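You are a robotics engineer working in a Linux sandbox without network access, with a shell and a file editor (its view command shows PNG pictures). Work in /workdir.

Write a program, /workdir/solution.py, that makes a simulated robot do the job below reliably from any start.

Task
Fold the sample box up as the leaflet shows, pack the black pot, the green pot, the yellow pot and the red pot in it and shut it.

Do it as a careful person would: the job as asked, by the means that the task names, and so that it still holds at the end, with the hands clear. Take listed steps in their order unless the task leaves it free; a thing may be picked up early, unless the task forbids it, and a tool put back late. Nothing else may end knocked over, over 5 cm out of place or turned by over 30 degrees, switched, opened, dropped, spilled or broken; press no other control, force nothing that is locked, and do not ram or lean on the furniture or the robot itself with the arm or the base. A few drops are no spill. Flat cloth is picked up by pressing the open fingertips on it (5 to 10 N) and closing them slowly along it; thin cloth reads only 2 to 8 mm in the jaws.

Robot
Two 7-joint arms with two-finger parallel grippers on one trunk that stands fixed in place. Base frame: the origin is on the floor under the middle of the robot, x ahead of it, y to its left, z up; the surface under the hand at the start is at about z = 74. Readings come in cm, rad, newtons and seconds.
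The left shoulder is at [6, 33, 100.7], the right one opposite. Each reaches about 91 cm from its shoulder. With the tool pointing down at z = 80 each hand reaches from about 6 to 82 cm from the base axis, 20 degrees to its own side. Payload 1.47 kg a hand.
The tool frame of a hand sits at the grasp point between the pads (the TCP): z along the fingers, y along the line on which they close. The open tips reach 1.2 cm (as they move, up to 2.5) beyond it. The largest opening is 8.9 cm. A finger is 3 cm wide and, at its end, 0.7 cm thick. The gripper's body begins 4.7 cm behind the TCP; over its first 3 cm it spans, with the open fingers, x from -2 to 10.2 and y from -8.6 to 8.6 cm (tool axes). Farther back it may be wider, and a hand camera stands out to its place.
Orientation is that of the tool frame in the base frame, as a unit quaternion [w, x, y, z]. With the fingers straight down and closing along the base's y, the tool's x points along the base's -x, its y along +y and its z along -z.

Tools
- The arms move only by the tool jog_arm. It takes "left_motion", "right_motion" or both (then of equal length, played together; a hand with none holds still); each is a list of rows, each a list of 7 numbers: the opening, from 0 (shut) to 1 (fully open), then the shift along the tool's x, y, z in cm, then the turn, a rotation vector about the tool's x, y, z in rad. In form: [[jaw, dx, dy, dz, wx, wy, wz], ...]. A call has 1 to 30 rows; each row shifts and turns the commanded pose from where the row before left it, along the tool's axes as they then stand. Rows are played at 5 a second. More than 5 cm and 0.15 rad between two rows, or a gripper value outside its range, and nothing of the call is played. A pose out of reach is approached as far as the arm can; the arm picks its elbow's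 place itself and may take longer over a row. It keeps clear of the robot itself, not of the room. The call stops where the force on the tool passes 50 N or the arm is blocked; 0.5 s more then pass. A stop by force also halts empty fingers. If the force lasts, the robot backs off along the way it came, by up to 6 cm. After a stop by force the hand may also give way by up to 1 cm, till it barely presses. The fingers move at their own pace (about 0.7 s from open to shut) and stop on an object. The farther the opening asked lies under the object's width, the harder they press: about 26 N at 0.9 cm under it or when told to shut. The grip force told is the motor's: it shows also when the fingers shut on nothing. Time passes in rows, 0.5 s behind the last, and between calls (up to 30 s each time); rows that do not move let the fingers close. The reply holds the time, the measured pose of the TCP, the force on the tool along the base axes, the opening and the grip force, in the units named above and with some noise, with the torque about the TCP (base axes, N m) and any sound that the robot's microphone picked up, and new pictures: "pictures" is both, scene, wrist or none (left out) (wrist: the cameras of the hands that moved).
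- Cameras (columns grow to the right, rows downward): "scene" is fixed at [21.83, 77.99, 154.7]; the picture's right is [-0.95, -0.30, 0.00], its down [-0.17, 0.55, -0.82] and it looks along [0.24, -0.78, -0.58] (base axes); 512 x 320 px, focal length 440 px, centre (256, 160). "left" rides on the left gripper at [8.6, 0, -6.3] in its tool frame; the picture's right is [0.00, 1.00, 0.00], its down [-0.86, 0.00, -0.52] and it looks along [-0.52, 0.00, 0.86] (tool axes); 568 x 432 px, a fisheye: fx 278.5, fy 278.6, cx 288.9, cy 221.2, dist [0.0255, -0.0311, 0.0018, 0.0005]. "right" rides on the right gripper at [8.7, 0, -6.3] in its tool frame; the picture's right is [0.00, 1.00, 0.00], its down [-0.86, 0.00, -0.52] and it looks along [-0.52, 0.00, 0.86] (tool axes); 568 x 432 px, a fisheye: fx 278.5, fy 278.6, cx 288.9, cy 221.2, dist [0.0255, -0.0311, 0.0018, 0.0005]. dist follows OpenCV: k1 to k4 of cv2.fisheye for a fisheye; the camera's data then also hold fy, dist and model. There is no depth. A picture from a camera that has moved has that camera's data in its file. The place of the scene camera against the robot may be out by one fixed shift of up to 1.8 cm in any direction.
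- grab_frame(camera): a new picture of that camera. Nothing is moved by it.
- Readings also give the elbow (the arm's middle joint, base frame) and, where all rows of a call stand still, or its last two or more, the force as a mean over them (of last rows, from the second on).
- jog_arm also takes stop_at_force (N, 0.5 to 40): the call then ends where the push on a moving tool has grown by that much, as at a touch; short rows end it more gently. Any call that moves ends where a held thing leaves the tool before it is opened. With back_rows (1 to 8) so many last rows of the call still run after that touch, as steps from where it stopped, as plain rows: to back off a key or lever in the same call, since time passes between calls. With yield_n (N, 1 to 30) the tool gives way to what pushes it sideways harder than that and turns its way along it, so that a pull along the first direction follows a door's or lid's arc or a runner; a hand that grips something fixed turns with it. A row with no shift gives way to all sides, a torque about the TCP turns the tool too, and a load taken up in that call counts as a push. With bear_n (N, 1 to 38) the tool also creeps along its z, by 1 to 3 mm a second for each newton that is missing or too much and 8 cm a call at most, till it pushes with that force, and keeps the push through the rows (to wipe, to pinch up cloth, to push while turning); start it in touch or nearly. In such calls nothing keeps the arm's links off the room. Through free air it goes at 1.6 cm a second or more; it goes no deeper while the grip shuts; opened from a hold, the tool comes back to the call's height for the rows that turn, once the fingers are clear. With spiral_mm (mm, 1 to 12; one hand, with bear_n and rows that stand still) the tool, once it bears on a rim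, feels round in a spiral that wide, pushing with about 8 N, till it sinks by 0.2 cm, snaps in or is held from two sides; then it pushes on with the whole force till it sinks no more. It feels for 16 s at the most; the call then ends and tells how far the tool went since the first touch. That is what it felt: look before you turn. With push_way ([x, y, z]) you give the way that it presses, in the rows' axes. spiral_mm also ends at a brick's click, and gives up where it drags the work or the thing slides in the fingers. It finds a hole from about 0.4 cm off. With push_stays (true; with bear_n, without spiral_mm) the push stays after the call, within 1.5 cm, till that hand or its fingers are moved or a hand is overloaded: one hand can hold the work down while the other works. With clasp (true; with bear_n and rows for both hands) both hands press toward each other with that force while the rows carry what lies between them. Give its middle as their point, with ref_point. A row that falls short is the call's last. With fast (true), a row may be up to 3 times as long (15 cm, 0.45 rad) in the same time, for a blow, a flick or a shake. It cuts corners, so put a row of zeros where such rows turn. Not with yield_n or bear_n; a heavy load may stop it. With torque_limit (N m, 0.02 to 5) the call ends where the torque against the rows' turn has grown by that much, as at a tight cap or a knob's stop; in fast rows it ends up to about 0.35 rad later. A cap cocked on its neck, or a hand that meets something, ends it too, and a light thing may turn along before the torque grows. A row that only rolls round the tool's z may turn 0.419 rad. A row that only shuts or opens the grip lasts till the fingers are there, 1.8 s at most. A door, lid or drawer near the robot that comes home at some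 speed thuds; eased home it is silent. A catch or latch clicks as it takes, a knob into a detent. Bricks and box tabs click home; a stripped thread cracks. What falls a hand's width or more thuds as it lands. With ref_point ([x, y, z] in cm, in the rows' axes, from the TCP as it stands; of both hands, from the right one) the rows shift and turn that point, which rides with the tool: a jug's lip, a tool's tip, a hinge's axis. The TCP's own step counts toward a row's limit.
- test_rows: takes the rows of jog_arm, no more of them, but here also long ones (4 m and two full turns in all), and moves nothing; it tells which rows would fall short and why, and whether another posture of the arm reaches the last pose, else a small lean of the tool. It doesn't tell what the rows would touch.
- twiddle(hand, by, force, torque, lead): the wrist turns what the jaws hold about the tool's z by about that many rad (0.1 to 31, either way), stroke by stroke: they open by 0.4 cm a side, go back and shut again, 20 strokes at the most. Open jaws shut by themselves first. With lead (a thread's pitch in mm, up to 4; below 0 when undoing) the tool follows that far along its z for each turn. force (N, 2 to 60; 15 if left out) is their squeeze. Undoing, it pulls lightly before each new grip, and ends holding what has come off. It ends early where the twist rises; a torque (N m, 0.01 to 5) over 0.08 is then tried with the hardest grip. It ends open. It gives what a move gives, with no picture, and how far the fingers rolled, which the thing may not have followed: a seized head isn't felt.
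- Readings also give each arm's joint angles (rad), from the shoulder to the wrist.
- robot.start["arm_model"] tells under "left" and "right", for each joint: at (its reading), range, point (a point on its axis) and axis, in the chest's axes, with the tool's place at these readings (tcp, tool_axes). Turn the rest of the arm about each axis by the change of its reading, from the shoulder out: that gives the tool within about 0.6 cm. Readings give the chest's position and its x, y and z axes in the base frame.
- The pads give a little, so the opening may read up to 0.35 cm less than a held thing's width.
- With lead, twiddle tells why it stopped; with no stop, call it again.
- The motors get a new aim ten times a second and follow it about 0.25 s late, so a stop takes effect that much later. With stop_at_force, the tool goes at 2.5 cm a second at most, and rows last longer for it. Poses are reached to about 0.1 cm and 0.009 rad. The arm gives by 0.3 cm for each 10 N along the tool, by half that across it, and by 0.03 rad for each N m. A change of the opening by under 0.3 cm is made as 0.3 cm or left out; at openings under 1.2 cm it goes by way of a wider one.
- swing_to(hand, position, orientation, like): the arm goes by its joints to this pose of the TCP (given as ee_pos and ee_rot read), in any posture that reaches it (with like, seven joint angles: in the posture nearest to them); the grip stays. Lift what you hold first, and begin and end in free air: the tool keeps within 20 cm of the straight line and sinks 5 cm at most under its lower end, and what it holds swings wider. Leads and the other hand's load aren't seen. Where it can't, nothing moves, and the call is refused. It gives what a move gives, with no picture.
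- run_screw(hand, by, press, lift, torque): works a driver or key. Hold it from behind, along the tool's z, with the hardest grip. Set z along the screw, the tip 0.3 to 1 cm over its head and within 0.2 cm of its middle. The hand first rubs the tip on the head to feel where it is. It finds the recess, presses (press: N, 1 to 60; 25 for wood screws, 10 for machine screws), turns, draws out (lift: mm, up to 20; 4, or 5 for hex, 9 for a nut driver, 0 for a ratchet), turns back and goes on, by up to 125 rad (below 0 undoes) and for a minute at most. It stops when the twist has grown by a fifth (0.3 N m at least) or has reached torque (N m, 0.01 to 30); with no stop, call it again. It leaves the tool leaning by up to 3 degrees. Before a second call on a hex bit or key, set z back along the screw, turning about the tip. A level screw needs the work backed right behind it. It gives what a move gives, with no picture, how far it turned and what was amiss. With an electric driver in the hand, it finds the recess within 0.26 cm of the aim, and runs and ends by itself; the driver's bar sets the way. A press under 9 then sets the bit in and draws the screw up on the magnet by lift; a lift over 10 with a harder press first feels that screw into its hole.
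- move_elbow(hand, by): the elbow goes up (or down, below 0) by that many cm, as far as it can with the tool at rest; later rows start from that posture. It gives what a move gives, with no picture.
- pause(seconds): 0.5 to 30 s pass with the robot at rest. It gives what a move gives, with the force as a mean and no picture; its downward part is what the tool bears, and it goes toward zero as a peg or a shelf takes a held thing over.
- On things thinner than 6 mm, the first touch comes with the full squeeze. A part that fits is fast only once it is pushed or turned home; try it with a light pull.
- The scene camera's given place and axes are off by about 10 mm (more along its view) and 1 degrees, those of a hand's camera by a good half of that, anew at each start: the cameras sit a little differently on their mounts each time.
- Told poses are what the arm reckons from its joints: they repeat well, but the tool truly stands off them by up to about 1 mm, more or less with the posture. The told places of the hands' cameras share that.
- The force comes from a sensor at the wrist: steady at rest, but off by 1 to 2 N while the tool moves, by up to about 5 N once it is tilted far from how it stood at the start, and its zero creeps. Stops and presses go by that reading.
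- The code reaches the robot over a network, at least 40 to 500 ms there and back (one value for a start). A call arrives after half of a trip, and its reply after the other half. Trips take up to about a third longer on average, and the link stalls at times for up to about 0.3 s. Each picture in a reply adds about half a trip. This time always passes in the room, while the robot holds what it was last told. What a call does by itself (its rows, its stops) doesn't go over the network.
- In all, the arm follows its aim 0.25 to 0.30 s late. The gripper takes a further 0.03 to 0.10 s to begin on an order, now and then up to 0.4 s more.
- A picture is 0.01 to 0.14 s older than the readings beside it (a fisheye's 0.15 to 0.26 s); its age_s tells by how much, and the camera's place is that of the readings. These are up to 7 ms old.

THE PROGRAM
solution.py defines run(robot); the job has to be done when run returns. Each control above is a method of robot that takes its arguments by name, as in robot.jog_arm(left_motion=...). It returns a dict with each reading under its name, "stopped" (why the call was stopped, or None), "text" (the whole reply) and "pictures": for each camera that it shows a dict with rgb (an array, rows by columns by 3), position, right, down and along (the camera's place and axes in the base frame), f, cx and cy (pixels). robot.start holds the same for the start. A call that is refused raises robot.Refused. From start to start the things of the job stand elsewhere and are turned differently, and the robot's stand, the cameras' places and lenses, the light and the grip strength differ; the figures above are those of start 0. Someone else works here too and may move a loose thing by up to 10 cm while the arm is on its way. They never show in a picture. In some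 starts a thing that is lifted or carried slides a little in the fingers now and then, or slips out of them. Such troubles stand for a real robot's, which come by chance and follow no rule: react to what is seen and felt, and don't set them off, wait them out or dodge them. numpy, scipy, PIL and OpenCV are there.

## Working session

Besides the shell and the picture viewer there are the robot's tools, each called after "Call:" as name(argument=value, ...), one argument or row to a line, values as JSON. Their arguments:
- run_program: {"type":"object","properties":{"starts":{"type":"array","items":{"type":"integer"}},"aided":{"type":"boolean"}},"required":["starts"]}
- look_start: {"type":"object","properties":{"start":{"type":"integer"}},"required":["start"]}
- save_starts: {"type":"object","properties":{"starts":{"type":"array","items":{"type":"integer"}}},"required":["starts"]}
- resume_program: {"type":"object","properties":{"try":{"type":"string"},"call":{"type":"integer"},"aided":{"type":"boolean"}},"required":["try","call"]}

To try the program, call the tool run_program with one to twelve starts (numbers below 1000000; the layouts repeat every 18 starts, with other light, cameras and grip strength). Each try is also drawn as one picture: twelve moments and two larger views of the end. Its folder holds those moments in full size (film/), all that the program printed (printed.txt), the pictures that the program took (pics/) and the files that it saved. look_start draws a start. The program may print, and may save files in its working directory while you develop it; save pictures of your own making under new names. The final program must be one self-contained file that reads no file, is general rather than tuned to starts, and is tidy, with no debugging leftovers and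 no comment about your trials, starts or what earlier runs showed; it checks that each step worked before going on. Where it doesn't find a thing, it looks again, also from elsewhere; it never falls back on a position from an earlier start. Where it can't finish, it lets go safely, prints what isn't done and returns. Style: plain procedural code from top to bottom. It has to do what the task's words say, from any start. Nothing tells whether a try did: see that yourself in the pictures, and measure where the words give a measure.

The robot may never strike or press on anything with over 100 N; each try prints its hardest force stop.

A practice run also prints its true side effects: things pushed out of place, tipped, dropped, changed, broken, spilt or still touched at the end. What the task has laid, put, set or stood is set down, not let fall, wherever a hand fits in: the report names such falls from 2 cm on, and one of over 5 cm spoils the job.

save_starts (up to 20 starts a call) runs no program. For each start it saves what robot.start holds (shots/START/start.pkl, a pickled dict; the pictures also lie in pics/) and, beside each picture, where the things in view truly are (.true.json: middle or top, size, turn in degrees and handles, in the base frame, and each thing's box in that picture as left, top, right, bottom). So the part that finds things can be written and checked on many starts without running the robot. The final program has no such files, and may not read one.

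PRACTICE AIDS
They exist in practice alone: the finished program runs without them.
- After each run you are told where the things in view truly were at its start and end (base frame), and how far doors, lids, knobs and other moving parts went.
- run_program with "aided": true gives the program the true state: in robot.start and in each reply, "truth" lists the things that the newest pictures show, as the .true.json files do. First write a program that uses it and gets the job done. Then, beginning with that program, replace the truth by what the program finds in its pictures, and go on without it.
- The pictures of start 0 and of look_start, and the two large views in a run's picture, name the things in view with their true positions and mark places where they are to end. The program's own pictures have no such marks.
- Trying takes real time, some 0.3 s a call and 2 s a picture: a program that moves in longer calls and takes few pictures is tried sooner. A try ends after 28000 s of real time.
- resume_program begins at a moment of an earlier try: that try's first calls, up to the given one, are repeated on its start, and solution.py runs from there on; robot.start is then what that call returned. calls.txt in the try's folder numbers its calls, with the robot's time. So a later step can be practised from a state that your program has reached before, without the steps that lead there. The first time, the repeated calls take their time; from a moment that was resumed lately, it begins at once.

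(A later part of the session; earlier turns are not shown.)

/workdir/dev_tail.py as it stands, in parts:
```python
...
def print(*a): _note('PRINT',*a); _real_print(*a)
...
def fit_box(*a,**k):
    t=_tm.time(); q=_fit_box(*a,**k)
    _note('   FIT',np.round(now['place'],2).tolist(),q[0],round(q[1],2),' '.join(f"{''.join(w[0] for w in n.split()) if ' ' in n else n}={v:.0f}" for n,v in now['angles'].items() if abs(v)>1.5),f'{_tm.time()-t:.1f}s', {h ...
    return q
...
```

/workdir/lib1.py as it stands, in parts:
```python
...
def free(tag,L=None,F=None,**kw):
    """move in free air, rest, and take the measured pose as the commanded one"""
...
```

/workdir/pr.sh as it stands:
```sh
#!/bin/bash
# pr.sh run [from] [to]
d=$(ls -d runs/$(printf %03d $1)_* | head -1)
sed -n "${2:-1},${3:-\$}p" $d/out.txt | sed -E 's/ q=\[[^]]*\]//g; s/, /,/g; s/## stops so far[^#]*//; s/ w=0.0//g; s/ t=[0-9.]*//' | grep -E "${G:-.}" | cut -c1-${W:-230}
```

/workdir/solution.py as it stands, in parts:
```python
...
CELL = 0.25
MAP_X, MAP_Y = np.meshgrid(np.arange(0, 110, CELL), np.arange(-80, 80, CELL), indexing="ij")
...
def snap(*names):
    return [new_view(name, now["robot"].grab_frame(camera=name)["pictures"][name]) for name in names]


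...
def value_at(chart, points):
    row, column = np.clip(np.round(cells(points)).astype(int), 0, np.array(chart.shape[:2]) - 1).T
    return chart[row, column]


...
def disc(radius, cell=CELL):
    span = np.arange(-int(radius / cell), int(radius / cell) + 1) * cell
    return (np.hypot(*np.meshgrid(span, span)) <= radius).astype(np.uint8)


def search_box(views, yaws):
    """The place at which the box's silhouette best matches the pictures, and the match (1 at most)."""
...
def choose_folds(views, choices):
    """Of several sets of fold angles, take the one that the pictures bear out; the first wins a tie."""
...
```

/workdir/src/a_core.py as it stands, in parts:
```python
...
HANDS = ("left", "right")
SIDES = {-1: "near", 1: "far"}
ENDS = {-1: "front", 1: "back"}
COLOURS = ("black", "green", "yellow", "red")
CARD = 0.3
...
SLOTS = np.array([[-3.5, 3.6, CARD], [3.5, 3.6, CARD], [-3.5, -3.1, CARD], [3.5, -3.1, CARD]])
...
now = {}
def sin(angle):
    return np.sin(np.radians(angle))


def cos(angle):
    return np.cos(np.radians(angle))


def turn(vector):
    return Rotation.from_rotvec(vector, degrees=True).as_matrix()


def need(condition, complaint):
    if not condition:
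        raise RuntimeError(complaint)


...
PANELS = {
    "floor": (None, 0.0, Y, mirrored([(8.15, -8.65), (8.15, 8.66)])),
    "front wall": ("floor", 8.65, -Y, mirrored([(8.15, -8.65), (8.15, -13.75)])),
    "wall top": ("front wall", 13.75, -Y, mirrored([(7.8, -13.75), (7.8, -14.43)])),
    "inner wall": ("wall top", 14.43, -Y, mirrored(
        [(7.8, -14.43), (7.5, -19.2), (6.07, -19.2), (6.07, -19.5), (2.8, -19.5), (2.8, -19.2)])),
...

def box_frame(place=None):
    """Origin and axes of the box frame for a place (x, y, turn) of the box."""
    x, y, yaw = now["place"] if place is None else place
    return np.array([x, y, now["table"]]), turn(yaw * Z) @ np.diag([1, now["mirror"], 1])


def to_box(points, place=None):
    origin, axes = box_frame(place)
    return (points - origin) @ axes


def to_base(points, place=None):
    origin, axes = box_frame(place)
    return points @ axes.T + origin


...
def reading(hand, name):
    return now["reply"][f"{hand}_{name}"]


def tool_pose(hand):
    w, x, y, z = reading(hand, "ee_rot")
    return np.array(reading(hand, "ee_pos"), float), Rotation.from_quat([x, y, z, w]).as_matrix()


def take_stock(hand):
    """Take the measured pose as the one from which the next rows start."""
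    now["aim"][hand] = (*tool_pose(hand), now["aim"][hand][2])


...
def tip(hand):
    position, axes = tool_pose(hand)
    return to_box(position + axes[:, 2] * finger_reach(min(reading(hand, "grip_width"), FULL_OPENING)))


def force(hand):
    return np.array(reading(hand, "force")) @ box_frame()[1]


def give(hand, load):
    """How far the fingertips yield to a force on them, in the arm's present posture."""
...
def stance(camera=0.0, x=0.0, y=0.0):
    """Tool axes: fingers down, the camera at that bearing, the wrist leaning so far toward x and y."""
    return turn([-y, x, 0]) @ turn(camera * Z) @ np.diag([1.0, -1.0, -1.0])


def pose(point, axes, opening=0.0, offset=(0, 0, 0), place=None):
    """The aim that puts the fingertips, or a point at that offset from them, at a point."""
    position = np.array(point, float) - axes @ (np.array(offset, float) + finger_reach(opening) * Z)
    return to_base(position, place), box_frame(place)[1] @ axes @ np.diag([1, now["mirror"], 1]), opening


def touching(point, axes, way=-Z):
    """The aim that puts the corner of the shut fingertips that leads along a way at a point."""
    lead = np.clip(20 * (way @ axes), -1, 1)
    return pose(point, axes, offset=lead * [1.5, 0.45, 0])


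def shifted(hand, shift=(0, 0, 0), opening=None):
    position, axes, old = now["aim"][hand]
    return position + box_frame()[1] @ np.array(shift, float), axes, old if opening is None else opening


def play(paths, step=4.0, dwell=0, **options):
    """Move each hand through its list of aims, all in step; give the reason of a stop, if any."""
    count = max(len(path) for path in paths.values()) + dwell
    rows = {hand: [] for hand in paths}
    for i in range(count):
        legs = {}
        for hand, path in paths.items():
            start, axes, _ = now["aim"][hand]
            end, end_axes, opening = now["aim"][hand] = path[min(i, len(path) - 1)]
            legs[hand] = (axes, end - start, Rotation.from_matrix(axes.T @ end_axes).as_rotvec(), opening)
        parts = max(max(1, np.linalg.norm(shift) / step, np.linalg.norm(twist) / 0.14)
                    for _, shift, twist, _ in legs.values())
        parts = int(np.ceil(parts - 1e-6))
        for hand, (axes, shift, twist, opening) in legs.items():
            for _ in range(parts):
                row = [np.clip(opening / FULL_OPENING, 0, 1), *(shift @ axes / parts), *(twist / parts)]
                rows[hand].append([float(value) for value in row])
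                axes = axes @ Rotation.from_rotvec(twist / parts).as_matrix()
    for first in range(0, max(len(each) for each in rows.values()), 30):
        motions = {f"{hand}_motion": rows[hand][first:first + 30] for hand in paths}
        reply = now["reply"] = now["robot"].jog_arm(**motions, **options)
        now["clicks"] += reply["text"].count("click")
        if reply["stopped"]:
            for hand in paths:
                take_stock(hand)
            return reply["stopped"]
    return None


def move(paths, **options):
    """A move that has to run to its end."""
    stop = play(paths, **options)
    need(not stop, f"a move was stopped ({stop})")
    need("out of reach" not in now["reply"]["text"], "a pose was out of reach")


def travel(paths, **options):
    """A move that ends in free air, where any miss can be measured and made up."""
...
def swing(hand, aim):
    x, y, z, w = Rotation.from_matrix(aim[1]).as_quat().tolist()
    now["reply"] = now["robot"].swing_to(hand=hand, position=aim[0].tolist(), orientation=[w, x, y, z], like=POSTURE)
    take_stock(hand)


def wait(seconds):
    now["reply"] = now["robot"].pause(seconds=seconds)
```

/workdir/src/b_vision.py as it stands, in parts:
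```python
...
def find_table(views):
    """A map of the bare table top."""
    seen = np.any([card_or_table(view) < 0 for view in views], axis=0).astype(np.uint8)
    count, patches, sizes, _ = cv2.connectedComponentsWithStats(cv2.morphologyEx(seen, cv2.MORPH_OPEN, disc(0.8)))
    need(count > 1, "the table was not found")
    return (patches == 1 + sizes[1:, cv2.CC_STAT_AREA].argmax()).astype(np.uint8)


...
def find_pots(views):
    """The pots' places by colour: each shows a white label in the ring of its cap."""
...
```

```bash
cd /workdir; cat > src/c_look.py <<'E'


# ------------------------------------------------------------ finding things

def arm(end):
    """The hand on the lid's side (LID) or on the front wall's side (FRONT)."""
    return HANDS[0] if end * now["mirror"] > 0 else HANDS[1]


def lid_is_up():
    return now["angles"]["back wall"] > 10


def go_to_lookouts(x=-5.5, lean=-10.0, spread=0.0):
    """Lift both hands clear of the card and take them, apart, to where they see the box."""
    crowded = tip(arm(LID))[1] - tip(arm(FRONT))[1] < 25
    paths = {}
    for end in (LID, FRONT):
        hand = arm(end)
        high = lid_is_up() and end == LID
        rise = max(0.0, (24 if high else 11) - tip(hand)[2])
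        paths[hand] = [shifted(hand, rise * Z), shifted(hand, [0, 8 * end * crowded, rise], 0.0),
                       pose([x, 5 + (15 + spread) * end, 24 if high else 19], stance(0, lean))]
    travel(paths)


def locate(views, loose=()):
    """Bring the box's place and the loose folds up to date; tell whether the pictures bear them out."""
    place, _ = search_box(views, now["place"][2] + np.arange(-30, 31, 5))
    before = now["place"]
    if np.abs((place - before) / [2, 2, 7]).max() > 1:
        now["place"] = place
    for name in loose:
        choose_folds(views, [{name: angle} for angle in (now["angles"][name], *range(0, 101, 10))])
    count, share = fit_box(views, loose)
    return count > 60 and share > 0.7


def look(loose=()):
    for x, spread in ((-5.5, 0), (-3, -3), (-8, 4)):
        go_to_lookouts(x, spread=spread)
        if locate(snap(*HANDS), loose):
            return
    need(False, "the box was not found")


def look_for_pots():
    for x, spread in ((8, 0), (3, 10), (8, -3), (-2, 0)):
        go_to_lookouts(x, -25, spread)
        views = snap(*HANDS)
        now["pots"] = find_pots(views)
        if locate(views) and len(now["pots"]) == len(COLOURS):
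            return
    need(len(now["pots"]) == len(COLOURS), f"only these pots were found: {', '.join(now['pots'])}")
    look()


def feel_table():
    hand = arm(FRONT)
    travel({hand: [pose([0, 0, 15], stance()), pose([0, 0, 3], stance())]})
    need(play({hand: [pose([0, 0, -3], stance())]}, step=0.25, stop_at_force=4), "the table was not felt")
    now["table"] += tip(hand)[2] - CARD
    travel({hand: [shifted(hand, 15 * Z)]})


def survey_views(x, y, z, camera, lean):
    middle = (now["place"][0], np.clip(now["place"][1], -8, 8), 0)
    travel({arm(end): [pose([x, y * end, z], stance(camera * end, lean), place=middle)] for end in (LID, FRONT)})
    return snap(*HANDS)


def survey():
    """Find the blank, the table's height and near edge, and how the cameras sit on the hands."""
    for end in (LID, FRONT):
        swing(arm(end), pose([-5, 26 * end, 30], stance(60 * end)))
    for x in (0, -6, 5, 0):
        views = survey_views(x, 20, 28, 90, 0)
        place, match = search_box(views, range(-180, 180, 5))
        if match < 0.35:
            continue
        now["mirror"] = 1 if cos(place[2]) > 0 else -1
        now["place"] = np.array([place[0], place[1], (place[2] + 90) % 180 - 90])
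        views += survey_views(0, 16, 13, 45, 0) + survey_views(8, 16, 22, 0, -25)
        now["mounts"] = {hand: np.zeros(6) for hand in HANDS}
        count, share = fit_box(views, calibrate=True)
        if count > 500 and share > 0.9:
            now["bare table"] = find_table(views)
            now["edge"] = MAP_X[np.argmax(now["bare table"].sum(axis=1) * CELL > 15), 0]
            now["pots"] = find_pots(views)
            return
    need(False, "the blank was not found")
E
cat > src/d_fold.py <<'E'


# ------------------------------------------------------------------- folding

def come_down(targets):
    """Take each hand to over its aim, then down to it, feeling for anything in the way."""
    hover = {hand: [(position + max(0.0, now["table"] + 11.5 - position[2]) * Z, axes, opening)]
             for hand, (position, axes, opening) in targets.items()}
    travel(hover)
    move({hand: [aim] for hand, aim in targets.items()}, step=0.5, dwell=1, stop_at_force=8)


def press(hand, point, axes, load=25.0):
    """Press the shut fingertips on a point and leave them so."""
    idle = force(hand)[2]
    move({hand: [touching(point + 0.1 * Z, axes), touching(point - give(hand, load * Z), axes)]}, step=0.5, dwell=2)
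    need(force(hand)[2] - idle > load / 2, "the card was not felt under the fingers")


def hold_down(holder, x, y, axes, others, load=25.0):
    """Pin the card to the table at (x, y) while the other hand comes down to its aim."""
    point = np.array([x, y, CARD])
    come_down({holder: touching(point + 1.2 * Z, axes), **others})
    press(holder, point, axes, load)


def lift_edge(hand, crease, out, width, axes):
    """Raise a flat panel: press against its edge and carry the edge up round the crease by friction."""
    def at(reach, height, load=0 * Z):
        return touching(crease + reach * out + height * Z - give(hand, load), axes, -out)

    move({hand: [at(width - 1.5, 0.5), at(width - 1.5, CARD, 6 * Z)]}, step=1, dwell=2)
    level = tip(hand)[2] - 0.2
    move({hand: [at(width - 1.5, level + 0.7), at(width + 0.6, level + 0.7), at(width + 0.6, level)]}, step=1, dwell=2)
    level, idle = 2 * level - tip(hand)[2], force(hand)
    for reach in (width, width - 0.25, width - 0.5):
        move({hand: [at(reach + 0.2, level)] + [at(reach, level, load * out) for load in (0, 3, 6)]}, step=0.5, dwell=2)
        if (force(hand) - idle) @ out > 3:
            break
    need((force(hand) - idle) @ out > 3, "the panel's edge was not felt")
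    crease = crease + out * ((tip(hand) - crease) @ out - 1.5 - width)
    move({hand: [at(width, level - 0.25, 8 * out)]}, dwell=2)
    arc = [at(width * cos(a), level - 0.3 + width * sin(a),
              13 * (cos(a) * out + sin(a) * Z) + min(4, a / 4) * (sin(a) * out - cos(a) * Z))
           for a in np.linspace(0, 54, 19)]
    move({hand: arc}, dwell=2)
    need((force(hand) - idle) @ out > 1.5, "the panel's edge slipped off the fingers")
    move({hand: [at(reach, width * sin(54) - 0.5) for reach in (0.8 * width, width + 0.4)]}, step=1.5)


def push_up(hand, crease, out, width, stance_at):
    """From under a raised panel's edge, push it nearly upright."""
    start = [touching(crease + (width + 0.4) * out + height * Z, stance_at(54), -out) for height in (3, 0.7, 0.7)]
    arc = [touching(crease + width * cos(a) * out + max(0.7, width * sin(a) - 1.4) * Z - give(hand, 5 * out),
                    stance_at(max(a, 54)), -out) for a in np.linspace(22, 80, 11)]
    move({hand: start + arc}, step=1.5)


def on_back(hand, crease, out, radius, angle, axes, load=0.0):
    """The aim that puts the fingertips on the back of a panel that stands at an angle."""
    along, back = cos(angle) * out + sin(angle) * Z, sin(angle) * out - cos(angle) * Z
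    return touching(crease + CARD / 2 * (Z + back) + radius * along - give(hand, load * back), axes, -back)


def fold_panel(name, end, middle, width, holding, stance_at, radius, beyond, seconds):
    """Fold a panel so far beyond its place that it springs back to it, while the other hand holds the card."""
    hand = arm(end)
    _, distance, out, _ = PANELS[name]
    crease = distance * out + middle * Y
    flat = now["angles"][name] < 20
    start = crease + (width - 1.5 if flat else width + 0.6) * out + (2.2 if flat else 3) * Z
    hold_down(arm(-end), *holding, {hand: touching(start, stance_at(0), -out)}, 28)
    if flat:
        lift_edge(hand, crease, out, width, stance_at(0))
    push_up(hand, crease, out, width, stance_at)
    arc = np.linspace(90, beyond, 13)
    loads = 5 + 0.3 * np.maximum(arc - 130, 0) * name.endswith("side")
    move({hand: [on_back(hand, crease, out, radius, a, stance_at(a), load) for a, load in zip(arc, loads)]}, dwell=2)
    wait(seconds)
    back = [on_back(hand, crease, out, radius, a, stance_at(beyond)) for a in np.arange(beyond - 20, 55, -20)]
    move({hand: back})


def beside(side, end):
    """The stances of a hand that folds a panel inward from that side, and of the hand that holds."""
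    def stance_at(angle):
        return stance(end * (side < 0) * np.interp(angle, [30, 80], [0, 30]), 0, end * np.interp(angle, [60, 100], [0, 15]))
    return stance_at, stance(-30 * end, -10 * side, -20 * end)


def fold_side(side):
    name = f"{SIDES[side]} side"
    stance_at, holding = beside(side, FRONT)
    beyond = 147 + 1.5 * (88 - now["angles"][name]) * (now["angles"][name] > 78)
    fold_panel(name, FRONT, 0, 5.0, (-3.8 * side, 1, holding), stance_at, 3.6, beyond, 20)
    now["angles"][name] = 87.0


def fold_wing(side):
    name = f"{SIDES[side]} wing"
    stance_at, holding = beside(side, LID)
    fold_panel(name, LID, 23.5, 4.3, (-4.2 * side, 22.5, holding), stance_at, 3.0, 162, 3)
    now["angles"][name] = 93.0


def fold_flap():
    """The flap is left springy, so that it will bear on the front wall and keep the lid shut."""
    fold_panel("flap", LID, 0, 4.33, (0, 20, stance(0, 0, -20)), lambda angle: stance(90), 3.0, 120, 0.5)
    now["angles"]["flap"] = 63.0


def square_side(hand, side, y, axes):
    """Push a side that was drawn outward upright again."""
    def at(x, z):
        return touching([side * x, y, z], axes, -side * X)
    move({hand: [at(10.5, 7.5), at(10.5, 5.5), at(10.5, 3.5), at(9.5, 3.5), at(8.8, 3.5), at(8.3, 3.5)]
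          + [at(8.0, 3.5)] * 3 + [at(9.5, 3.5), at(9.5, 7.5)]})


def fold_ears(end):
    """Swing the ears at one end inward with a fingertip, round their upright creases."""
    hand, holding = arm(end), stance(0, 0, -20 * end)
    hold_down(arm(-end), 0, -3 * end, holding, {})
    for side in (1, -1):
        name = f"{SIDES[side]} {ENDS[end]} ear"
        if now["angles"][name] > 75:
            continue
        arc = []
        for a in (-45, -20, *np.linspace(0, 166, 17)):
            along, back = np.array([-side * sin(a), end * cos(a), 0]), np.array([side * cos(a), end * sin(a), 0])
            axes = stance(0, -10 * side * np.clip((a - 70) / 60, 0, 1), 10 * end)
            clear = CARD / 2 + np.abs(back @ axes) @ [1.5, 0.5, 0]
            arc.append(pose(np.array([8.15 * side, 8.32 * end, 0.9]) + 3.6 * along + clear * back, axes))
        come_down({hand: arc[0]})
        move({hand: arc[1:]}, dwell=12)
        move({hand: arc[-3:-10:-2] + [arc[-10]]})
        move({hand: [shifted(hand, 6.5 * Z)]})
        now["angles"][name] = 90.0
    for side in (-1, 1):
        square_side(hand, side, 6 * end, stance(0, 0, 15 * end))


def on_inner_wall(wall, top, total, reach):
    """A point on the back of the inner wall, for the angles of the front wall, the wall top and all three."""
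    def along(angle):
        return np.array([0, -cos(angle), sin(angle)])
    return (np.array([0, -8.65, CARD / 2]) + 5.1 * along(wall) + 0.68 * along(wall + top)
            + reach * along(total) + CARD / 2 * along(total - 90))


def crease_front(hand):
    """Break in the three creases of the front wall, so that it will roll over the ears."""
    axes = stance(-90)

    def at(y, z, load=(0, 0, 0)):
        return touching(np.array([0, y, z]) - give(hand, np.array(load, float)), axes, Y)

    if now["angles"]["front wall"] < 30:
        come_down({hand: at(-17.6, 2.2)})
        lift_edge(hand, -14.15 * Y, -Y, 5.05, axes)
        arc = []
        for total in range(20, 189, 8):
            wall, top = np.interp(total, [50, 90, 165], [0, 32, 90]), np.interp(total, [20, 60], [0, 12])
            _, y, z = on_inner_wall(wall, top, total, 4.72) - 1.5 * Z if total < 90 else on_inner_wall(wall, top, total, 3.2)
            arc.append(at(y, max(0.7, z), (0, -4 * sin(total) - 2 * (total < 50), 4 * max(0, -cos(total)))))
        move({hand: [at(-19.6, 0.7)] * 2}, step=1.5)
        move({hand: arc}, dwell=2)
        move({hand: [arc[-4], arc[-7], arc[-10], at(-15, 8), at(-15, 2.5)]}, step=2)
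    else:
        come_down({hand: at(-15, 2.5)})
    upright = [at(-8.8 - 5.8 * cos(a), 5.95 * sin(a) - 1.6, (0, -4, 0)) for a in range(42, 91, 8)]
    move({hand: upright + [at(-8.8, z, (0, -4, 0)) for z in (5, 5.7, 6.4)]}, dwell=2)
    for angles in ((0, 10, 20, 30, 45), (55, 65, 75, 85, 90)):
        move({hand: [at(-8.65 + 1.2 * sin(a), max(5.4, 5.25 + 1.2 * cos(a)),
                        np.interp(a, [0, 20, 90], [8, 18, 28]) * np.array([0, -cos(0.85 * a), sin(0.85 * a)]))
                     for a in angles]}, dwell=3)
    move({hand: [at(-7.8, 6.5), at(-9.5, 8), at(-12, 10), at(-12, 11)]}, step=1)


def roll_front(hand):
    """Roll the inner wall over between the jaws, pinch it flat and push its tabs into the floor's slots."""
    roll = []
    for total in range(120, 271, 5):
        wall, top = np.interp(total, [135, 200], [50, 90]), np.interp(total, [135, 200, 270], [42, 55, 90])
        point = on_inner_wall(wall, top, total, 3.2)
        opening = min(5.4, point[1] + 8.8 + np.clip((235 - total) / 25, 0, 1.4)) if total > 180 else 5.4
        roll.append(pose(point - give(hand, 4 * Z), stance(0, 0, -15 * np.clip((255 - total) / 50, 0, 1)), opening,
                         [0, -opening / 2 - 0.45 * (total < 180), 0]))
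    travel({hand: [(roll[0][0] + 3 * Z, *roll[0][1:]), roll[0]]})
    for part in (roll[1:15], roll[15:23], roll[23:]):
        move({hand: part}, dwell=2)
    clicks, idle = now["clicks"], force(hand)[2]
    move({hand: [shifted(hand, opening=0.0)]}, dwell=3)
    for _ in range(5):
        if reading(hand, "grip_width") > 1.05:
            move({hand: [shifted(hand, 0.3 * Z)]}, dwell=3)
    for _ in range(8):
        if now["clicks"] < clicks + 2 and force(hand)[2] < 30:
            move({hand: [shifted(hand, -0.3 * Z)]}, dwell=3)
    move({hand: [shifted(hand, opening=3.5)] * 3 + [shifted(hand, 7 * Z, 3.5)]})
    need(now["clicks"] >= clicks + 2, "the tabs did not click home")


def fold_front():
    hand = arm(FRONT)
    hold_down(arm(LID), 0, 3, stance(0, 0, 20), {})
    crease_front(hand)
    roll_front(hand)
    now["angles"].update({"front wall": 90.0, "wall top": 90.0, "inner wall": 90.0})
    move({arm(LID): [shifted(arm(LID), 10 * Z), shifted(arm(LID), [0, 12, 10])],
          hand: [pose([0, -8.3, 8], stance())]})
    move({hand: [pose([0, -8.3, 6.5], stance())]}, dwell=1)
    press(hand, np.array([0, -8.3, 5.5]), stance(), 30)


def behind_lid(angle):
    """The aim that puts the upright fingers behind the end of the lid, which stands at that angle."""
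    return touching([0, 8.66 + 21.4 * cos(angle), 21.4 * sin(angle) - 2.35], stance(90), -Y)


def get_behind_lid(hand):
    """Bring the fingers down behind the raised lid; give the angle at which they are."""
    angle = now["angles"]["back wall"] + 0.76 * now["angles"]["lid"] - 2
    position, axes, _ = behind_lid(angle)
    position = position + 4 * box_frame()[1] @ Y
    over = np.array([*position[:2], max(position[2] + 12, tool_pose(hand)[0][2])])
    travel({hand: [(over, axes, 0.0), (position, axes, 0.0)]})
    return angle


def raise_lid():
    """Pull the lid up by its flap, so that the back wall's crease gives and not the lid's."""
    hand, holding = arm(LID), (0, -1, stance(-90, 0, -15))

    def grip(angle, opening=0.0, reach=1.8):
        slope = np.interp(angle, [0, 45, 75], [68, 113, 122])
        radius = 21.41 + 0.15 * (angle > 0)
        return pose([0, 8.66 + radius * cos(angle) + reach * cos(slope), CARD / 2 + radius * sin(angle) + reach * sin(slope)],
                    stance(0, 0, 90 - slope), opening)

    hold_down(arm(FRONT), *holding, {})
    travel({hand: [grip(0, 3.5, 11), grip(0, 3.5, 6)]})
    move({hand: [grip(0, 3.5)]}, step=0.5, stop_at_force=8)
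    move({hand: [grip(0)]}, dwell=2)
    need(reading(hand, "grip_width") > 0.1, "the flap was not caught")
    now["angles"]["back wall"] = 24.0
    move({hand: [grip(a) for a in np.linspace(0, 75, 26)]}, dwell=2)
    move({hand: [grip(a) for a in np.linspace(75, 35, 10)]}, dwell=2)
    move({hand: [grip(35, 3.5)] * 3 + [grip(35, 3.5, 7)]})
    start = get_behind_lid(hand)
    move({hand: [behind_lid(a) for a in np.arange(start, 97, 4)]})
    move({hand: [behind_lid(a) for a in range(90, 29, -10)]})
    move({hand: [shifted(hand, [0, 4, 6])]})
    now["angles"]["back wall"] = 31.0


def on_lid(angle, reach, lean):
    """The aim that puts the fingertips on the lid's top when the lid is that far from shut."""
    back = np.array([0, sin(angle), cos(angle)])
    point = np.array([0, 8.66, 5.25]) + reach * np.array([0, -cos(angle), sin(angle)]) + CARD / 2 * back
    return touching(point, stance(90, 0, lean), -back)


def shut_lid():
    """One hand brings the lid over and down while the other tucks the flap in behind the front wall."""
    hand, helper = arm(LID), arm(FRONT)

    def tuck(y, z):
        return touching([0, y, z], stance(-90, 0, -10), Y)

    travel({helper: [tuck(-22, 12)]})
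    start = get_behind_lid(hand)
    move({hand: [behind_lid(a) for a in np.arange(start, 93, 4)]})
    move({hand: [on_lid(a, np.interp(a, [25, 80], [10.5, 13.8]), np.interp(a, [50, 80], [15, 0]))
                 for a in range(80, 24, -5)]}, dwell=2)
    travel({helper: [tuck(-13, 9), tuck(-10.5, 7.6)]})
    move({helper: [tuck(-9.2, 7.5), tuck(-8.6, 6.9), tuck(-8, 6.4), tuck(-7.5, 6.1), tuck(-7.2, 6)]}, step=0.5, dwell=2)
    move({hand: [on_lid(a, 10.5, 15) for a in (23, 21, 19, 17, 15, 14, 13)]}, dwell=2)
    move({helper: [tuck(-9, 6.5), tuck(-13, 9), tuck(-22, 12)]})
    move({hand: [on_lid(a, 11.5, 15) for a in (10, 7, 4, 2, 0, -1)]}, dwell=2)
    move({hand: [shifted(hand, Z), shifted(hand, 8 * Z)]}, step=1)
    now["angles"].update({"back wall": 90.0, "lid": 90.0, "flap": 90.0})
E
cat > src/e_pots.py <<'E'


# ------------------------------------------------- the pots and the work place

def outlines(names=PANELS):
    return [np.array(PANELS[name][3], np.float32) for name in names]


def gap(point, polygons):
    """The distance of a point in the box frame from the nearest of the polygons (below 0 inside)."""
    return min(-cv2.pointPolygonTest(polygon, (float(point[0]), float(point[1])), True) for polygon in polygons)


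def pot_stance(bearing, lean):
    return turn(bearing * Z) @ stance(0, lean)


def at_pot(spot, height, axes, opening):
    """The aim that has the pads round the cap of a pot that stands, or hangs so high, over a spot."""
    return pose([spot[0], spot[1], height + 1.85], axes, opening, offset=(0, 0, -1.15))


def choose_grip(colour, hand):
    """The bearing and lean for a pot: fingers clear of its neighbours, camera clear of what stands behind."""
    pot = now["pots"][colour]
    others = [to_box(other) for name, other in now["pots"].items() if name != colour]
    walls = outlines(["floor", "lid"])
    lean = np.interp(pot[0] - now["edge"], [32, 37], [0, -25])
    outward = to_box(pot) - to_box(np.array([6, 33 if hand == "left" else -33, 0]))
    best = None
    for bearing in range(-90, 91, 15):
        fingers = [to_box(pot) + turn(bearing * Z) @ [x, y, 0] for x in (-1.5, 0, 1.5) for y in (-4.3, -3, 3, 4.3)]
        room = min([np.linalg.norm(finger - other) - 2 for finger in fingers for other in others]
                   + [gap(finger, walls) for finger in fingers] + [0.7])
        cost = abs(bearing - np.degrees(np.arctan2(outward[1], outward[0])) / 2) - 200 * room
        best = min(best or (cost, bearing), (cost, bearing))
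    return best[1], lean


def pick_pot(colour):
    """Look at a pot from close above and grip it; give the hand and how it stands."""
    hand = "left" if now["pots"][colour][1] > 0 else "right"
    end = LID if hand == arm(LID) else FRONT
    travel({arm(-end): [pose([-2, -24 * end + 4, 24], stance(0, -10))]})
    for _ in range(3):
        bearing, lean = choose_grip(colour, hand)
        spot, axes = to_box(now["pots"][colour]), pot_stance(bearing, lean)
        high = max(9.0, tip(hand)[2] - 0.7)
        travel({hand: [at_pot(spot, high, axes, 6.0), at_pot(spot, 9, axes, 6.0)]})
        seen = find_pots(snap(hand))
        need(colour in seen, f"the {colour} pot was not where it had been")
        now["pots"].update(seen)
        if np.linalg.norm(to_box(seen[colour]) - spot) < 0.8:
            break
    spot = to_box(now["pots"][colour])
    move({hand: [at_pot(spot, 3, axes, 6.0)]}, step=2, dwell=1)
    move({hand: [at_pot(spot, 0, axes, 6.0)]}, step=0.5, dwell=1, stop_at_force=6)
    move({hand: [shifted(hand, opening=2.9)]}, dwell=3)
    need(3.4 < reading(hand, "grip_width") < 4.4, f"the {colour} pot was not caught")
    now["holding"] = hand
    return hand, spot, bearing, lean


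def carry(hand, path):
    move({hand: path}, step=2.5, dwell=1)
    need(reading(hand, "grip_width") > 3.4, "the pot slipped out of the fingers")


def set_down(hand):
    """Lower the held pot until it stands, and let it go."""
    drop = tip(hand)[2] + 0.2
    play({hand: [shifted(hand, -max(0.0, drop - 2.4) * Z)]}, step=0.5, stop_at_force=4) or play(
        {hand: [shifted(hand, -min(drop, 2.4) * Z)]}, step=0.15, stop_at_force=2.5)
    move({hand: [shifted(hand, opening=4.9)]}, dwell=3)
    now["holding"] = None
    move({hand: [shifted(hand, 8 * Z)]}, step=2)


def packed(pot):
    x, y, _ = to_box(pot)
    return abs(x) < 6.2 and abs(y) < 6.2


def pack_pot(colour):
    """Carry a pot low over the table, clear of the lid, and over the far side into a free corner."""
    inside = [to_box(pot) for pot in now["pots"].values() if packed(pot)]
    slot = max(SLOTS, key=lambda slot: min([np.linalg.norm(slot - pot) for pot in inside] + [5]))
    hand, spot, bearing, lean = pick_pot(colour)
    taken, axes = pot_stance(bearing, lean), pot_stance(0, lean)
    lane = max(spot[0], 17)
    carry(hand, [at_pot(spot, 3.2, taken, 2.9), at_pot([lane, spot[1]], 3.2, taken, 2.9),
                 at_pot([lane, slot[1]], 3.2, axes, 2.9), at_pot([14, slot[1]], 6.2, axes, 2.9)])
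    carry(hand, [at_pot(slot, 6.2, axes, 2.9), at_pot(slot, 5.5, axes, 2.9)])
    set_down(hand)


def pack_pots():
    for _ in range(3 * len(COLOURS)):
        look_for_pots()
        left = [colour for colour in COLOURS if not packed(now["pots"][colour])]
        if not left:
            return
        attempt(pack_pot, left[0])
    need(False, "not all pots are in the box")


def room_needed(goal):
    """The places that the blank passes on its way to a goal, each with the outlines that must stay free."""
    return [(place, outlines()) for place in np.linspace(now["place"], goal, 6)[1:]] + [(goal, FINGER_LANES)]


def in_the_way(goal):
    return [colour for colour, pot in now["pots"].items()
            if min(gap(to_box(pot, place), shapes) for place, shapes in room_needed(goal)) < 2.5]


def put_aside(colour, goal):
    """Stand a pot on the nearest bare spot where it is in nobody's way."""
    bare = cv2.erode(now["bare table"], disc(3.0))
    spots = np.array([(now["edge"] + x, y, now["table"]) for x in range(8, 38) for y in range(-42, 43)])
    spots = spots[value_at(bare, spots) > 0]
    for spot in spots[np.argsort(np.linalg.norm(spots - now["pots"][colour], axis=1))]:
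        if (all(np.linalg.norm(spot - pot) > 7.5 for name, pot in now["pots"].items() if name != colour)
                and min(gap(to_box(spot, place), shapes) for place, shapes in room_needed(goal)) > 4):
            hand, start, bearing, lean = pick_pot(colour)
            carry(hand, [at_pot(point, 3.2, pot_stance(bearing, lean), 2.9) for point in (start, to_box(spot))])
            return set_down(hand)
    need(False, f"there is no room for the {colour} pot")


def slide_box(goal):
    """Slide the blank over the table under the fingertips of both hands."""
    points = {arm(LID): (np.array([3, 18, CARD]), stance(0, 0, 10)), arm(FRONT): (np.array([0, -3, CARD]), stance(0, 0, -10))}
    come_down({hand: touching(point + 1.2 * Z, axes) for hand, (point, axes) in points.items()})
    for hand, (point, axes) in points.items():
        press(hand, point, axes, 14)
    paths = {}
    for hand in points:
        position, axes, _ = now["aim"][hand]
        paths[hand] = [(to_base(to_box(position), place), turn((place[2] - now["place"][2]) * Z) @ axes, 0.0)
                       for place in np.linspace(now["place"], goal, 9)[1:]]
    move(paths, step=0.8, dwell=2)
    now["place"] = np.array(goal)


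def make_room():
    """Bring the blank to where both hands reach all of it, with no pot in the way of the work."""
    for _ in range(8):
        look_for_pots()
        x, y, yaw = now["place"]
        if 11 < x - now["edge"] < 17 and -15 < y * now["mirror"] < 0 and abs(yaw) < 6 and not in_the_way(now["place"]):
            return
        goals = [(now["edge"] + x, y * now["mirror"], 0.0) for x in (13, 12, 14.5, 16) for y in (-8, -6, -10, -4, -12, -2)]
        goal = min(goals, key=lambda goal: len(in_the_way(goal)))
        blocking = in_the_way(goal)
        if blocking:
            attempt(put_aside, blocking[0], goal)
        else:
            attempt(slide_box, goal)
    need(False, "the blank could not be brought within reach")
E
cat > src/f_run.py <<'E'


# -------------------------------------------------------------------- the job

def let_go():
    """Take the load off both hands and free them of what they hold."""
    for hand in HANDS:
        take_stock(hand)
    if now["holding"] and reading(now["holding"], "grip_width") > 3.4:
        set_down(now["holding"])
    now["holding"] = None
    for hand in HANDS:
        if reading(hand, "grip_width") > now["aim"][hand][2] + 0.1:
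            play({hand: [shifted(hand, opening=reading(hand, "grip_width") + 2)]}, dwell=3)


def attempt(step, *arguments):
    """Try a step once; tell whether it ran to its end."""
    try:
        step(*arguments)
        return True
    except (RuntimeError, now["robot"].Refused) as trouble:
        print(f"{step.__name__}: {trouble}")
        let_go()
        return False


def work(goals, step, *arguments):
    """Repeat a step until the pictures show the folds named in goals at these angles at least."""
    for _ in range(4):
        ended = attempt(step, *arguments)
        look(list(goals))
        if ended and all(now["angles"][name] >= angle for name, angle in goals.items()):
            return
    need(False, f"could not fold the {', '.join(goals)}")


def run(robot):
    now.update(robot=robot, reply=robot.start, clicks=0, holding=None, table=74.0, mirror=1,
               place=np.array([45.0, 0.0, 0.0]), angles=dict.fromkeys(PANELS, 0.0),
               mounts={hand: np.zeros(6) for hand in HANDS})
    now["arm model"] = robot.start["arm_model"]
    now["aim"] = {hand: (*tool_pose(hand), 0.0) for hand in HANDS}
    try:
        survey()
        make_room()
        look()
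        for side, name in SIDES.items():
            work({f"{name} side": 85}, fold_side, side)
        for end in (LID, FRONT):
            work({f"{name} {ENDS[end]} ear": 75 for name in SIDES.values()}, fold_ears, end)
        work({"front wall": 85}, fold_front)
        for side, name in SIDES.items():
            work({f"{name} wing": 89}, fold_wing, side)
        work({"flap": 52}, fold_flap)
        work({"back wall": 20}, raise_lid)
        pack_pots()
        look(["back wall", "lid"])
        work({"back wall": 85, "lid": 85}, shut_lid)
    except (RuntimeError, robot.Refused) as trouble:
        print(f"Not done: {trouble}")
E
python - <<'E'
s=open('/workdir/src/a_core.py').read()
s=s.replace('''SIDES = {-1: "near", 1: "far"}
ENDS = {-1: "front", 1: "back"}''','''LID, FRONT = 1, -1
SIDES = {-1: "near", 1: "far"}
ENDS = {FRONT: "front", LID: "back"}''')
s=s.replace('''

def box_frame(''','''
# What the fingers and hands need beside the flat blank: (left, right, front, back)
FINGER_LANES = [np.array([(x0, y0), (x1, y0), (x1, y1), (x0, y1)], np.float32) for x0, x1, y0, y1 in (
    (13, 17, -1.6, 1.6), (12, 15.8, 21.9, 25.1), (-1.5, 1.5, -23.2, -19), (-13, 13.5, 12, 39))]


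def box_frame(''',1)
s=s.replace('''        now["clicks"] += reply["text"].count("click")''','''        now["clicks"] += reply["text"].count("click")''')
open('/workdir/src/a_core.py','w').write(s)
E
cat > build.sh <<'E'
#!/bin/bash
# build.sh [extra file]
cd /workdir; cat src/*.py $1 dev_tail.py > solution.py; python -m pyflakes solution.py 2>/dev/null | head; python -c "import ast;ast.parse(open('solution.py').read())"
E
chmod +x build.sh; ./build.sh; grep -n -i "click" runs/028*/out.txt | cut -c1-400 | head -3
```

```text
15:8 t=251.3 down | r tip=[0.0, -8.32, 2.34] e=[-0.01, -0.26, 0.62] 1.1 F=[-6.5, -3.9, 24.0] w=0.97 q=[0.6, 0.2, 0.0, 2.3, -0.0, 0.6, 0.6] ## heard: click, click
```

Call:
run_program(
  starts=[6],
  aided=true,
)

```text
start 6: the program ran to its end; ended at 575 s after 222 calls; force stops 1, the hardest at 50 N; side effects: none; picture: runs/040_start6/film.png
truly, at the start (base frame, cm): sample box middle [43.3, 0.1, 74.1], turned 0.0 degrees; black pot middle [64.6, 12.4, 75.2], turned 44.0 degrees; sample box inside top [43.3, 0.3, 74.3], turned 0.0 degrees; green pot middle [66.7, -5.2, 75.2], turned 45.0 degrees; yellow pot middle [63.0, -26.1, 75.2], turned 1.0 degrees; red pot middle [66.8, -14.3, 75.2], turned 59.0 degrees; sample box inner wall middle [43.3, -16.9, 74.1], turned to -0.0 degrees (shut 90.0, open 0.0); sample box wall top middle [43.3, -14.0, 74.1], turned to -0.0 degrees (shut 90.0, open 0.0); sample box front wall middle [43.3, -11.1, 74.1], turned to -0.0 degrees (shut 90.0, open 0.0); sample box left front ear middle [32.6, -11.1, 74.1], turned to -0.0 degrees (shut 90.0, open 0.0); sample box right front ear middle [54.0, -11.2, 74.1], turned to -0.0 degrees (shut 90.0, open 0.0); sample box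 left back ear middle [32.6, 11.3, 74.1], turned to 0.0 degrees (shut 90.0, open 0.0); sample box back wall middle [43.3, 11.3, 74.1], turned to -0.0 degrees (shut 90.0, open 0.0); sample box left lid wing middle [33.7, 22.4, 74.1], turned to 0.0 degrees (shut 90.0, open 0.0); sample box lid middle [43.4, 22.0, 74.1], turned to 0.0 degrees (shut 90.0, open 0.0); sample box left side middle [32.6, 0.1, 74.1], turned to -0.0 degrees (shut 90.0, open 0.0)
truly, at the end (base frame, cm): sample box middle [42.5, 0.5, 74.2], turned 1.0 degrees; black pot middle [64.6, 12.4, 75.2], turned 44.0 degrees; sample box inside top [42.5, 0.6, 74.3], turned 1.0 degrees; green pot middle [66.7, -5.2, 75.2], turned 45.0 degrees; yellow pot middle [63.0, -26.1, 75.2], turned 1.0 degrees; red pot middle [66.8, -14.3, 75.2], turned 59.0 degrees; sample box wall top middle [42.6, -7.9, 79.3], turned to 86.7 degrees (shut 90.0, open 0.0); sample box left lid wing middle [34.4, 22.6, 76.1], turned to 85.5 degrees (shut 90.0, open 0.0); sample box left front ear middle [37.4, -8.0, 76.8], turned to 89.6 degrees (shut 90.0, open 0.0); sample box front wall middle [42.6, -8.2, 76.7], turned to 89.5 degrees (shut 90.0, open 0.0); sample box inner wall middle [42.6, -7.5, 76.8], turned to 92.5 degrees (shut 90.0, open 0.0); sample box lid middle [42.2, 22.4, 74.1], turned to 0.1 degrees (shut 90.0, open 0.0); sample box left side middle [34.3, 0.4, 76.7], turned to 89.0 degrees (shut 90.0, open 0.0); sample box right front ear middle [47.8, -7.8, 76.6], turned to 89.6 degrees (shut 90.0, open 0.0); sample box lid flap middle [42.1, 32.6, 74.2], turned to 0.2 degrees (shut 90.0, open 0.0); sample box left back ear middle [37.1, 8.4, 76.8], turned to 96.6 degrees (shut 90.0, open 0.0)
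truly, parts that move: sample box inner wall turns from 90 (shut) to 0 (open) degrees: -0 at the start, -0 to 107.5 on the way, 92.5 at the end; sample box wall top turns from 90 (shut) to 0 (open) degrees: -0 at the start, -0 to 92.7 on the way, 86.7 at the end; sample box front wall turns from 90 (shut) to 0 (open) degrees: -0 at the start, -0.2 to 90.6 on the way, 89.5 at the end; sample box left front ear turns from 90 (shut) to 0 (open) degrees: -0 at the start, -24.3 to 167.3 on the way, 89.6 at the end; sample box right front ear turns from 90 (shut) to 0 (open) degrees: -0 at the start, -75.5 to 162.7 on the way, 89.6 at the end; sample box left back ear turns from 90 (shut) to 0 (open) degrees: 0 at the start, -24.2 to 172 on the way, 96.6 at the end; sample box back wall turns from 90 (shut) to 0 (open) degrees: -0 at the start, -0.2 to 0.2 on the way, -0.1 at the end; sample box left lid wing turns from 90 (shut) to 0 (open) degrees: 0 at the start, -0.1 to 162.1 on the way, 85.5 at the end
fold_side: the panel's edge slipped off the fingers
fold_side: the panel's edge slipped off the fingers
fold_side: a move was stopped (stopped in row 5 (left hand): the force on the tool passed its limit at 50 N (the readings are from after the stop); the commanded pose is now the measured one)
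fold_wing: the panel's edge slipped off the fingers
Not done: the box was not found
```

```bash
cd /workdir; G='FIT|PRINT|TRUE.*box' W=200 ./pr.sh 40 | sed -E 's/ (survey|look|work|make_room)[._a-z]*//' | awk '/TRUE/{k=$0; next} {if(k) print k; k=""; print}'
```

```text
11 TRUE  box=[43.3,0.1],0.0
   FIT [43.36,0.07,-0.02] 1124 1.0  2.8s {'left': [-0.2,0.8,0.73,-0.41,0.14,0.3],'right': [-0.2,-0.08,-0.07,0.08,0.0,0.23]}
14 TRUE  box=[43.3,0.1],0.0
   FIT [43.37,0.11,0.01] 389 1.0  0.3s 
22 TRUE  box=[43.3,0.1],0.0
   FIT [43.32,0.03,0.01] 380 1.0  0.3s 
31 TRUE  box=[43.3,0.0],0.0
   FIT [43.34,-0.0,0.03] 378 1.0  0.2s 
34 TRUE  box=[43.3,0.0],0.0
   FIT [43.25,0.1,-0.11] 436 1.0  0.3s 
PRINT fold_side: the panel's edge slipped off the fingers
46 TRUE  box=[43.4,0.0],0.0
   FIT [43.32,0.11,-0.06] 437 1.0 ns=2 0.3s 
PRINT fold_side: the panel's edge slipped off the fingers
58 TRUE sL=6 box=[43.4,0.0],0.0
   FIT [43.36,0.1,-0.1] 435 1.0 ns=7 0.4s 
PRINT fold_side: a move was stopped (stopped in row 5 (left hand): the force on the tool passed its limit at 50 N (the readings are from after the stop); the commanded pose is now the measured one)
69 TRUE sL=7 box=[43.5,0.0],0.0
   FIT [43.44,0.12,-0.05] 432 1.0 ns=8 0.4s 
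85 TRUE sL=86 eLF=-10 eLB=-10 box=[43.6,0.0],0.0
   FIT [43.55,0.11,0.0] 472 0.93 ns=86 0.3s 
102 TRUE sL=80 eRF=-10 eLF=-10 eLB=-10 box=[43.2,0.1],0.0
   FIT [42.7,0.21,-1.21] 367 0.77 ns=86 fs=80 0.3s 
112 TRUE sL=75 eRF=-43 eLF=-10 eLB=-10 box=[42.7,0.3],-1.0
   FIT [41.92,0.34,-2.11] 310 0.71 ns=86 fs=88 0.3s 
130 TRUE sL=85 eLF=-10 eRB=86 eLB=97 box=[42.5,0.3],0.0
   FIT [42.3,0.44,-0.04] 402 0.82 ns=86 nbe=97 fs=88 fbe=89 0.3s 
150 TRUE sL=87 eRF=91 eLF=94 eLB=97 box=[42.5,0.3],0.0
   FIT [42.45,0.45,0.19] 446 0.84 ns=86 nfe=100 nbe=97 fs=88 ffe=93 fbe=89 0.3s 
188 TRUE sL=89 eRF=90 eLF=90 eLB=97 fw=89 wt=87 iw=92 box=[42.5,0.4],0.0
   FIT [42.44,0.56,0.24] 444 0.74 fw=88 wt=90 iw=90 ns=86 nfe=100 nbe=97 fs=88 ffe=93 fbe=89 0.3s 
204 TRUE sL=89 eRF=90 eLF=90 eLB=97 fw=90 wt=87 iw=92 wL=94 box=[42.5,0.4],0.0
   FIT [42.48,0.61,-0.05] 501 0.81 fw=88 wt=90 iw=90 ns=86 nw=93 nfe=100 nbe=97 fs=88 ffe=93 fbe=89 0.3s 
PRINT fold_wing: the panel's edge slipped off the fingers
216 TRUE sL=89 eRF=90 eLF=90 eLB=97 fw=90 wt=87 iw=92 wL=86 box=[42.5,0.5],1.0
   FIT [42.46,0.62,0.83] 411 0.67 fw=88 wt=90 iw=90 ns=86 nw=93 nfe=100 nbe=97 fs=88 fw=6 ffe=93 fbe=89 0.6s 
219 TRUE sL=89 eRF=90 eLF=90 eLB=97 fw=90 wt=87 iw=92 wL=86 box=[42.5,0.5],1.0
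   FIT [42.41,0.6,0.72] 330 0.61 fw=88 wt=90 iw=90 ns=86 nw=93 nfe=100 nbe=97 fs=88 fw=6 ffe=93 fbe=89 0.8s 
222 TRUE sL=89 eRF=90 eLF=90 eLB=97 fw=90 wt=87 iw=92 wL=86 box=[42.5,0.5],1.0
   FIT [42.5,0.58,0.98] 320 0.59 fw=88 wt=90 iw=90 ns=86 nw=93 nfe=100 nbe=97 fs=88 fw=3 ffe=93 fbe=89 0.4s 
PRINT Not done: the box was not found
```

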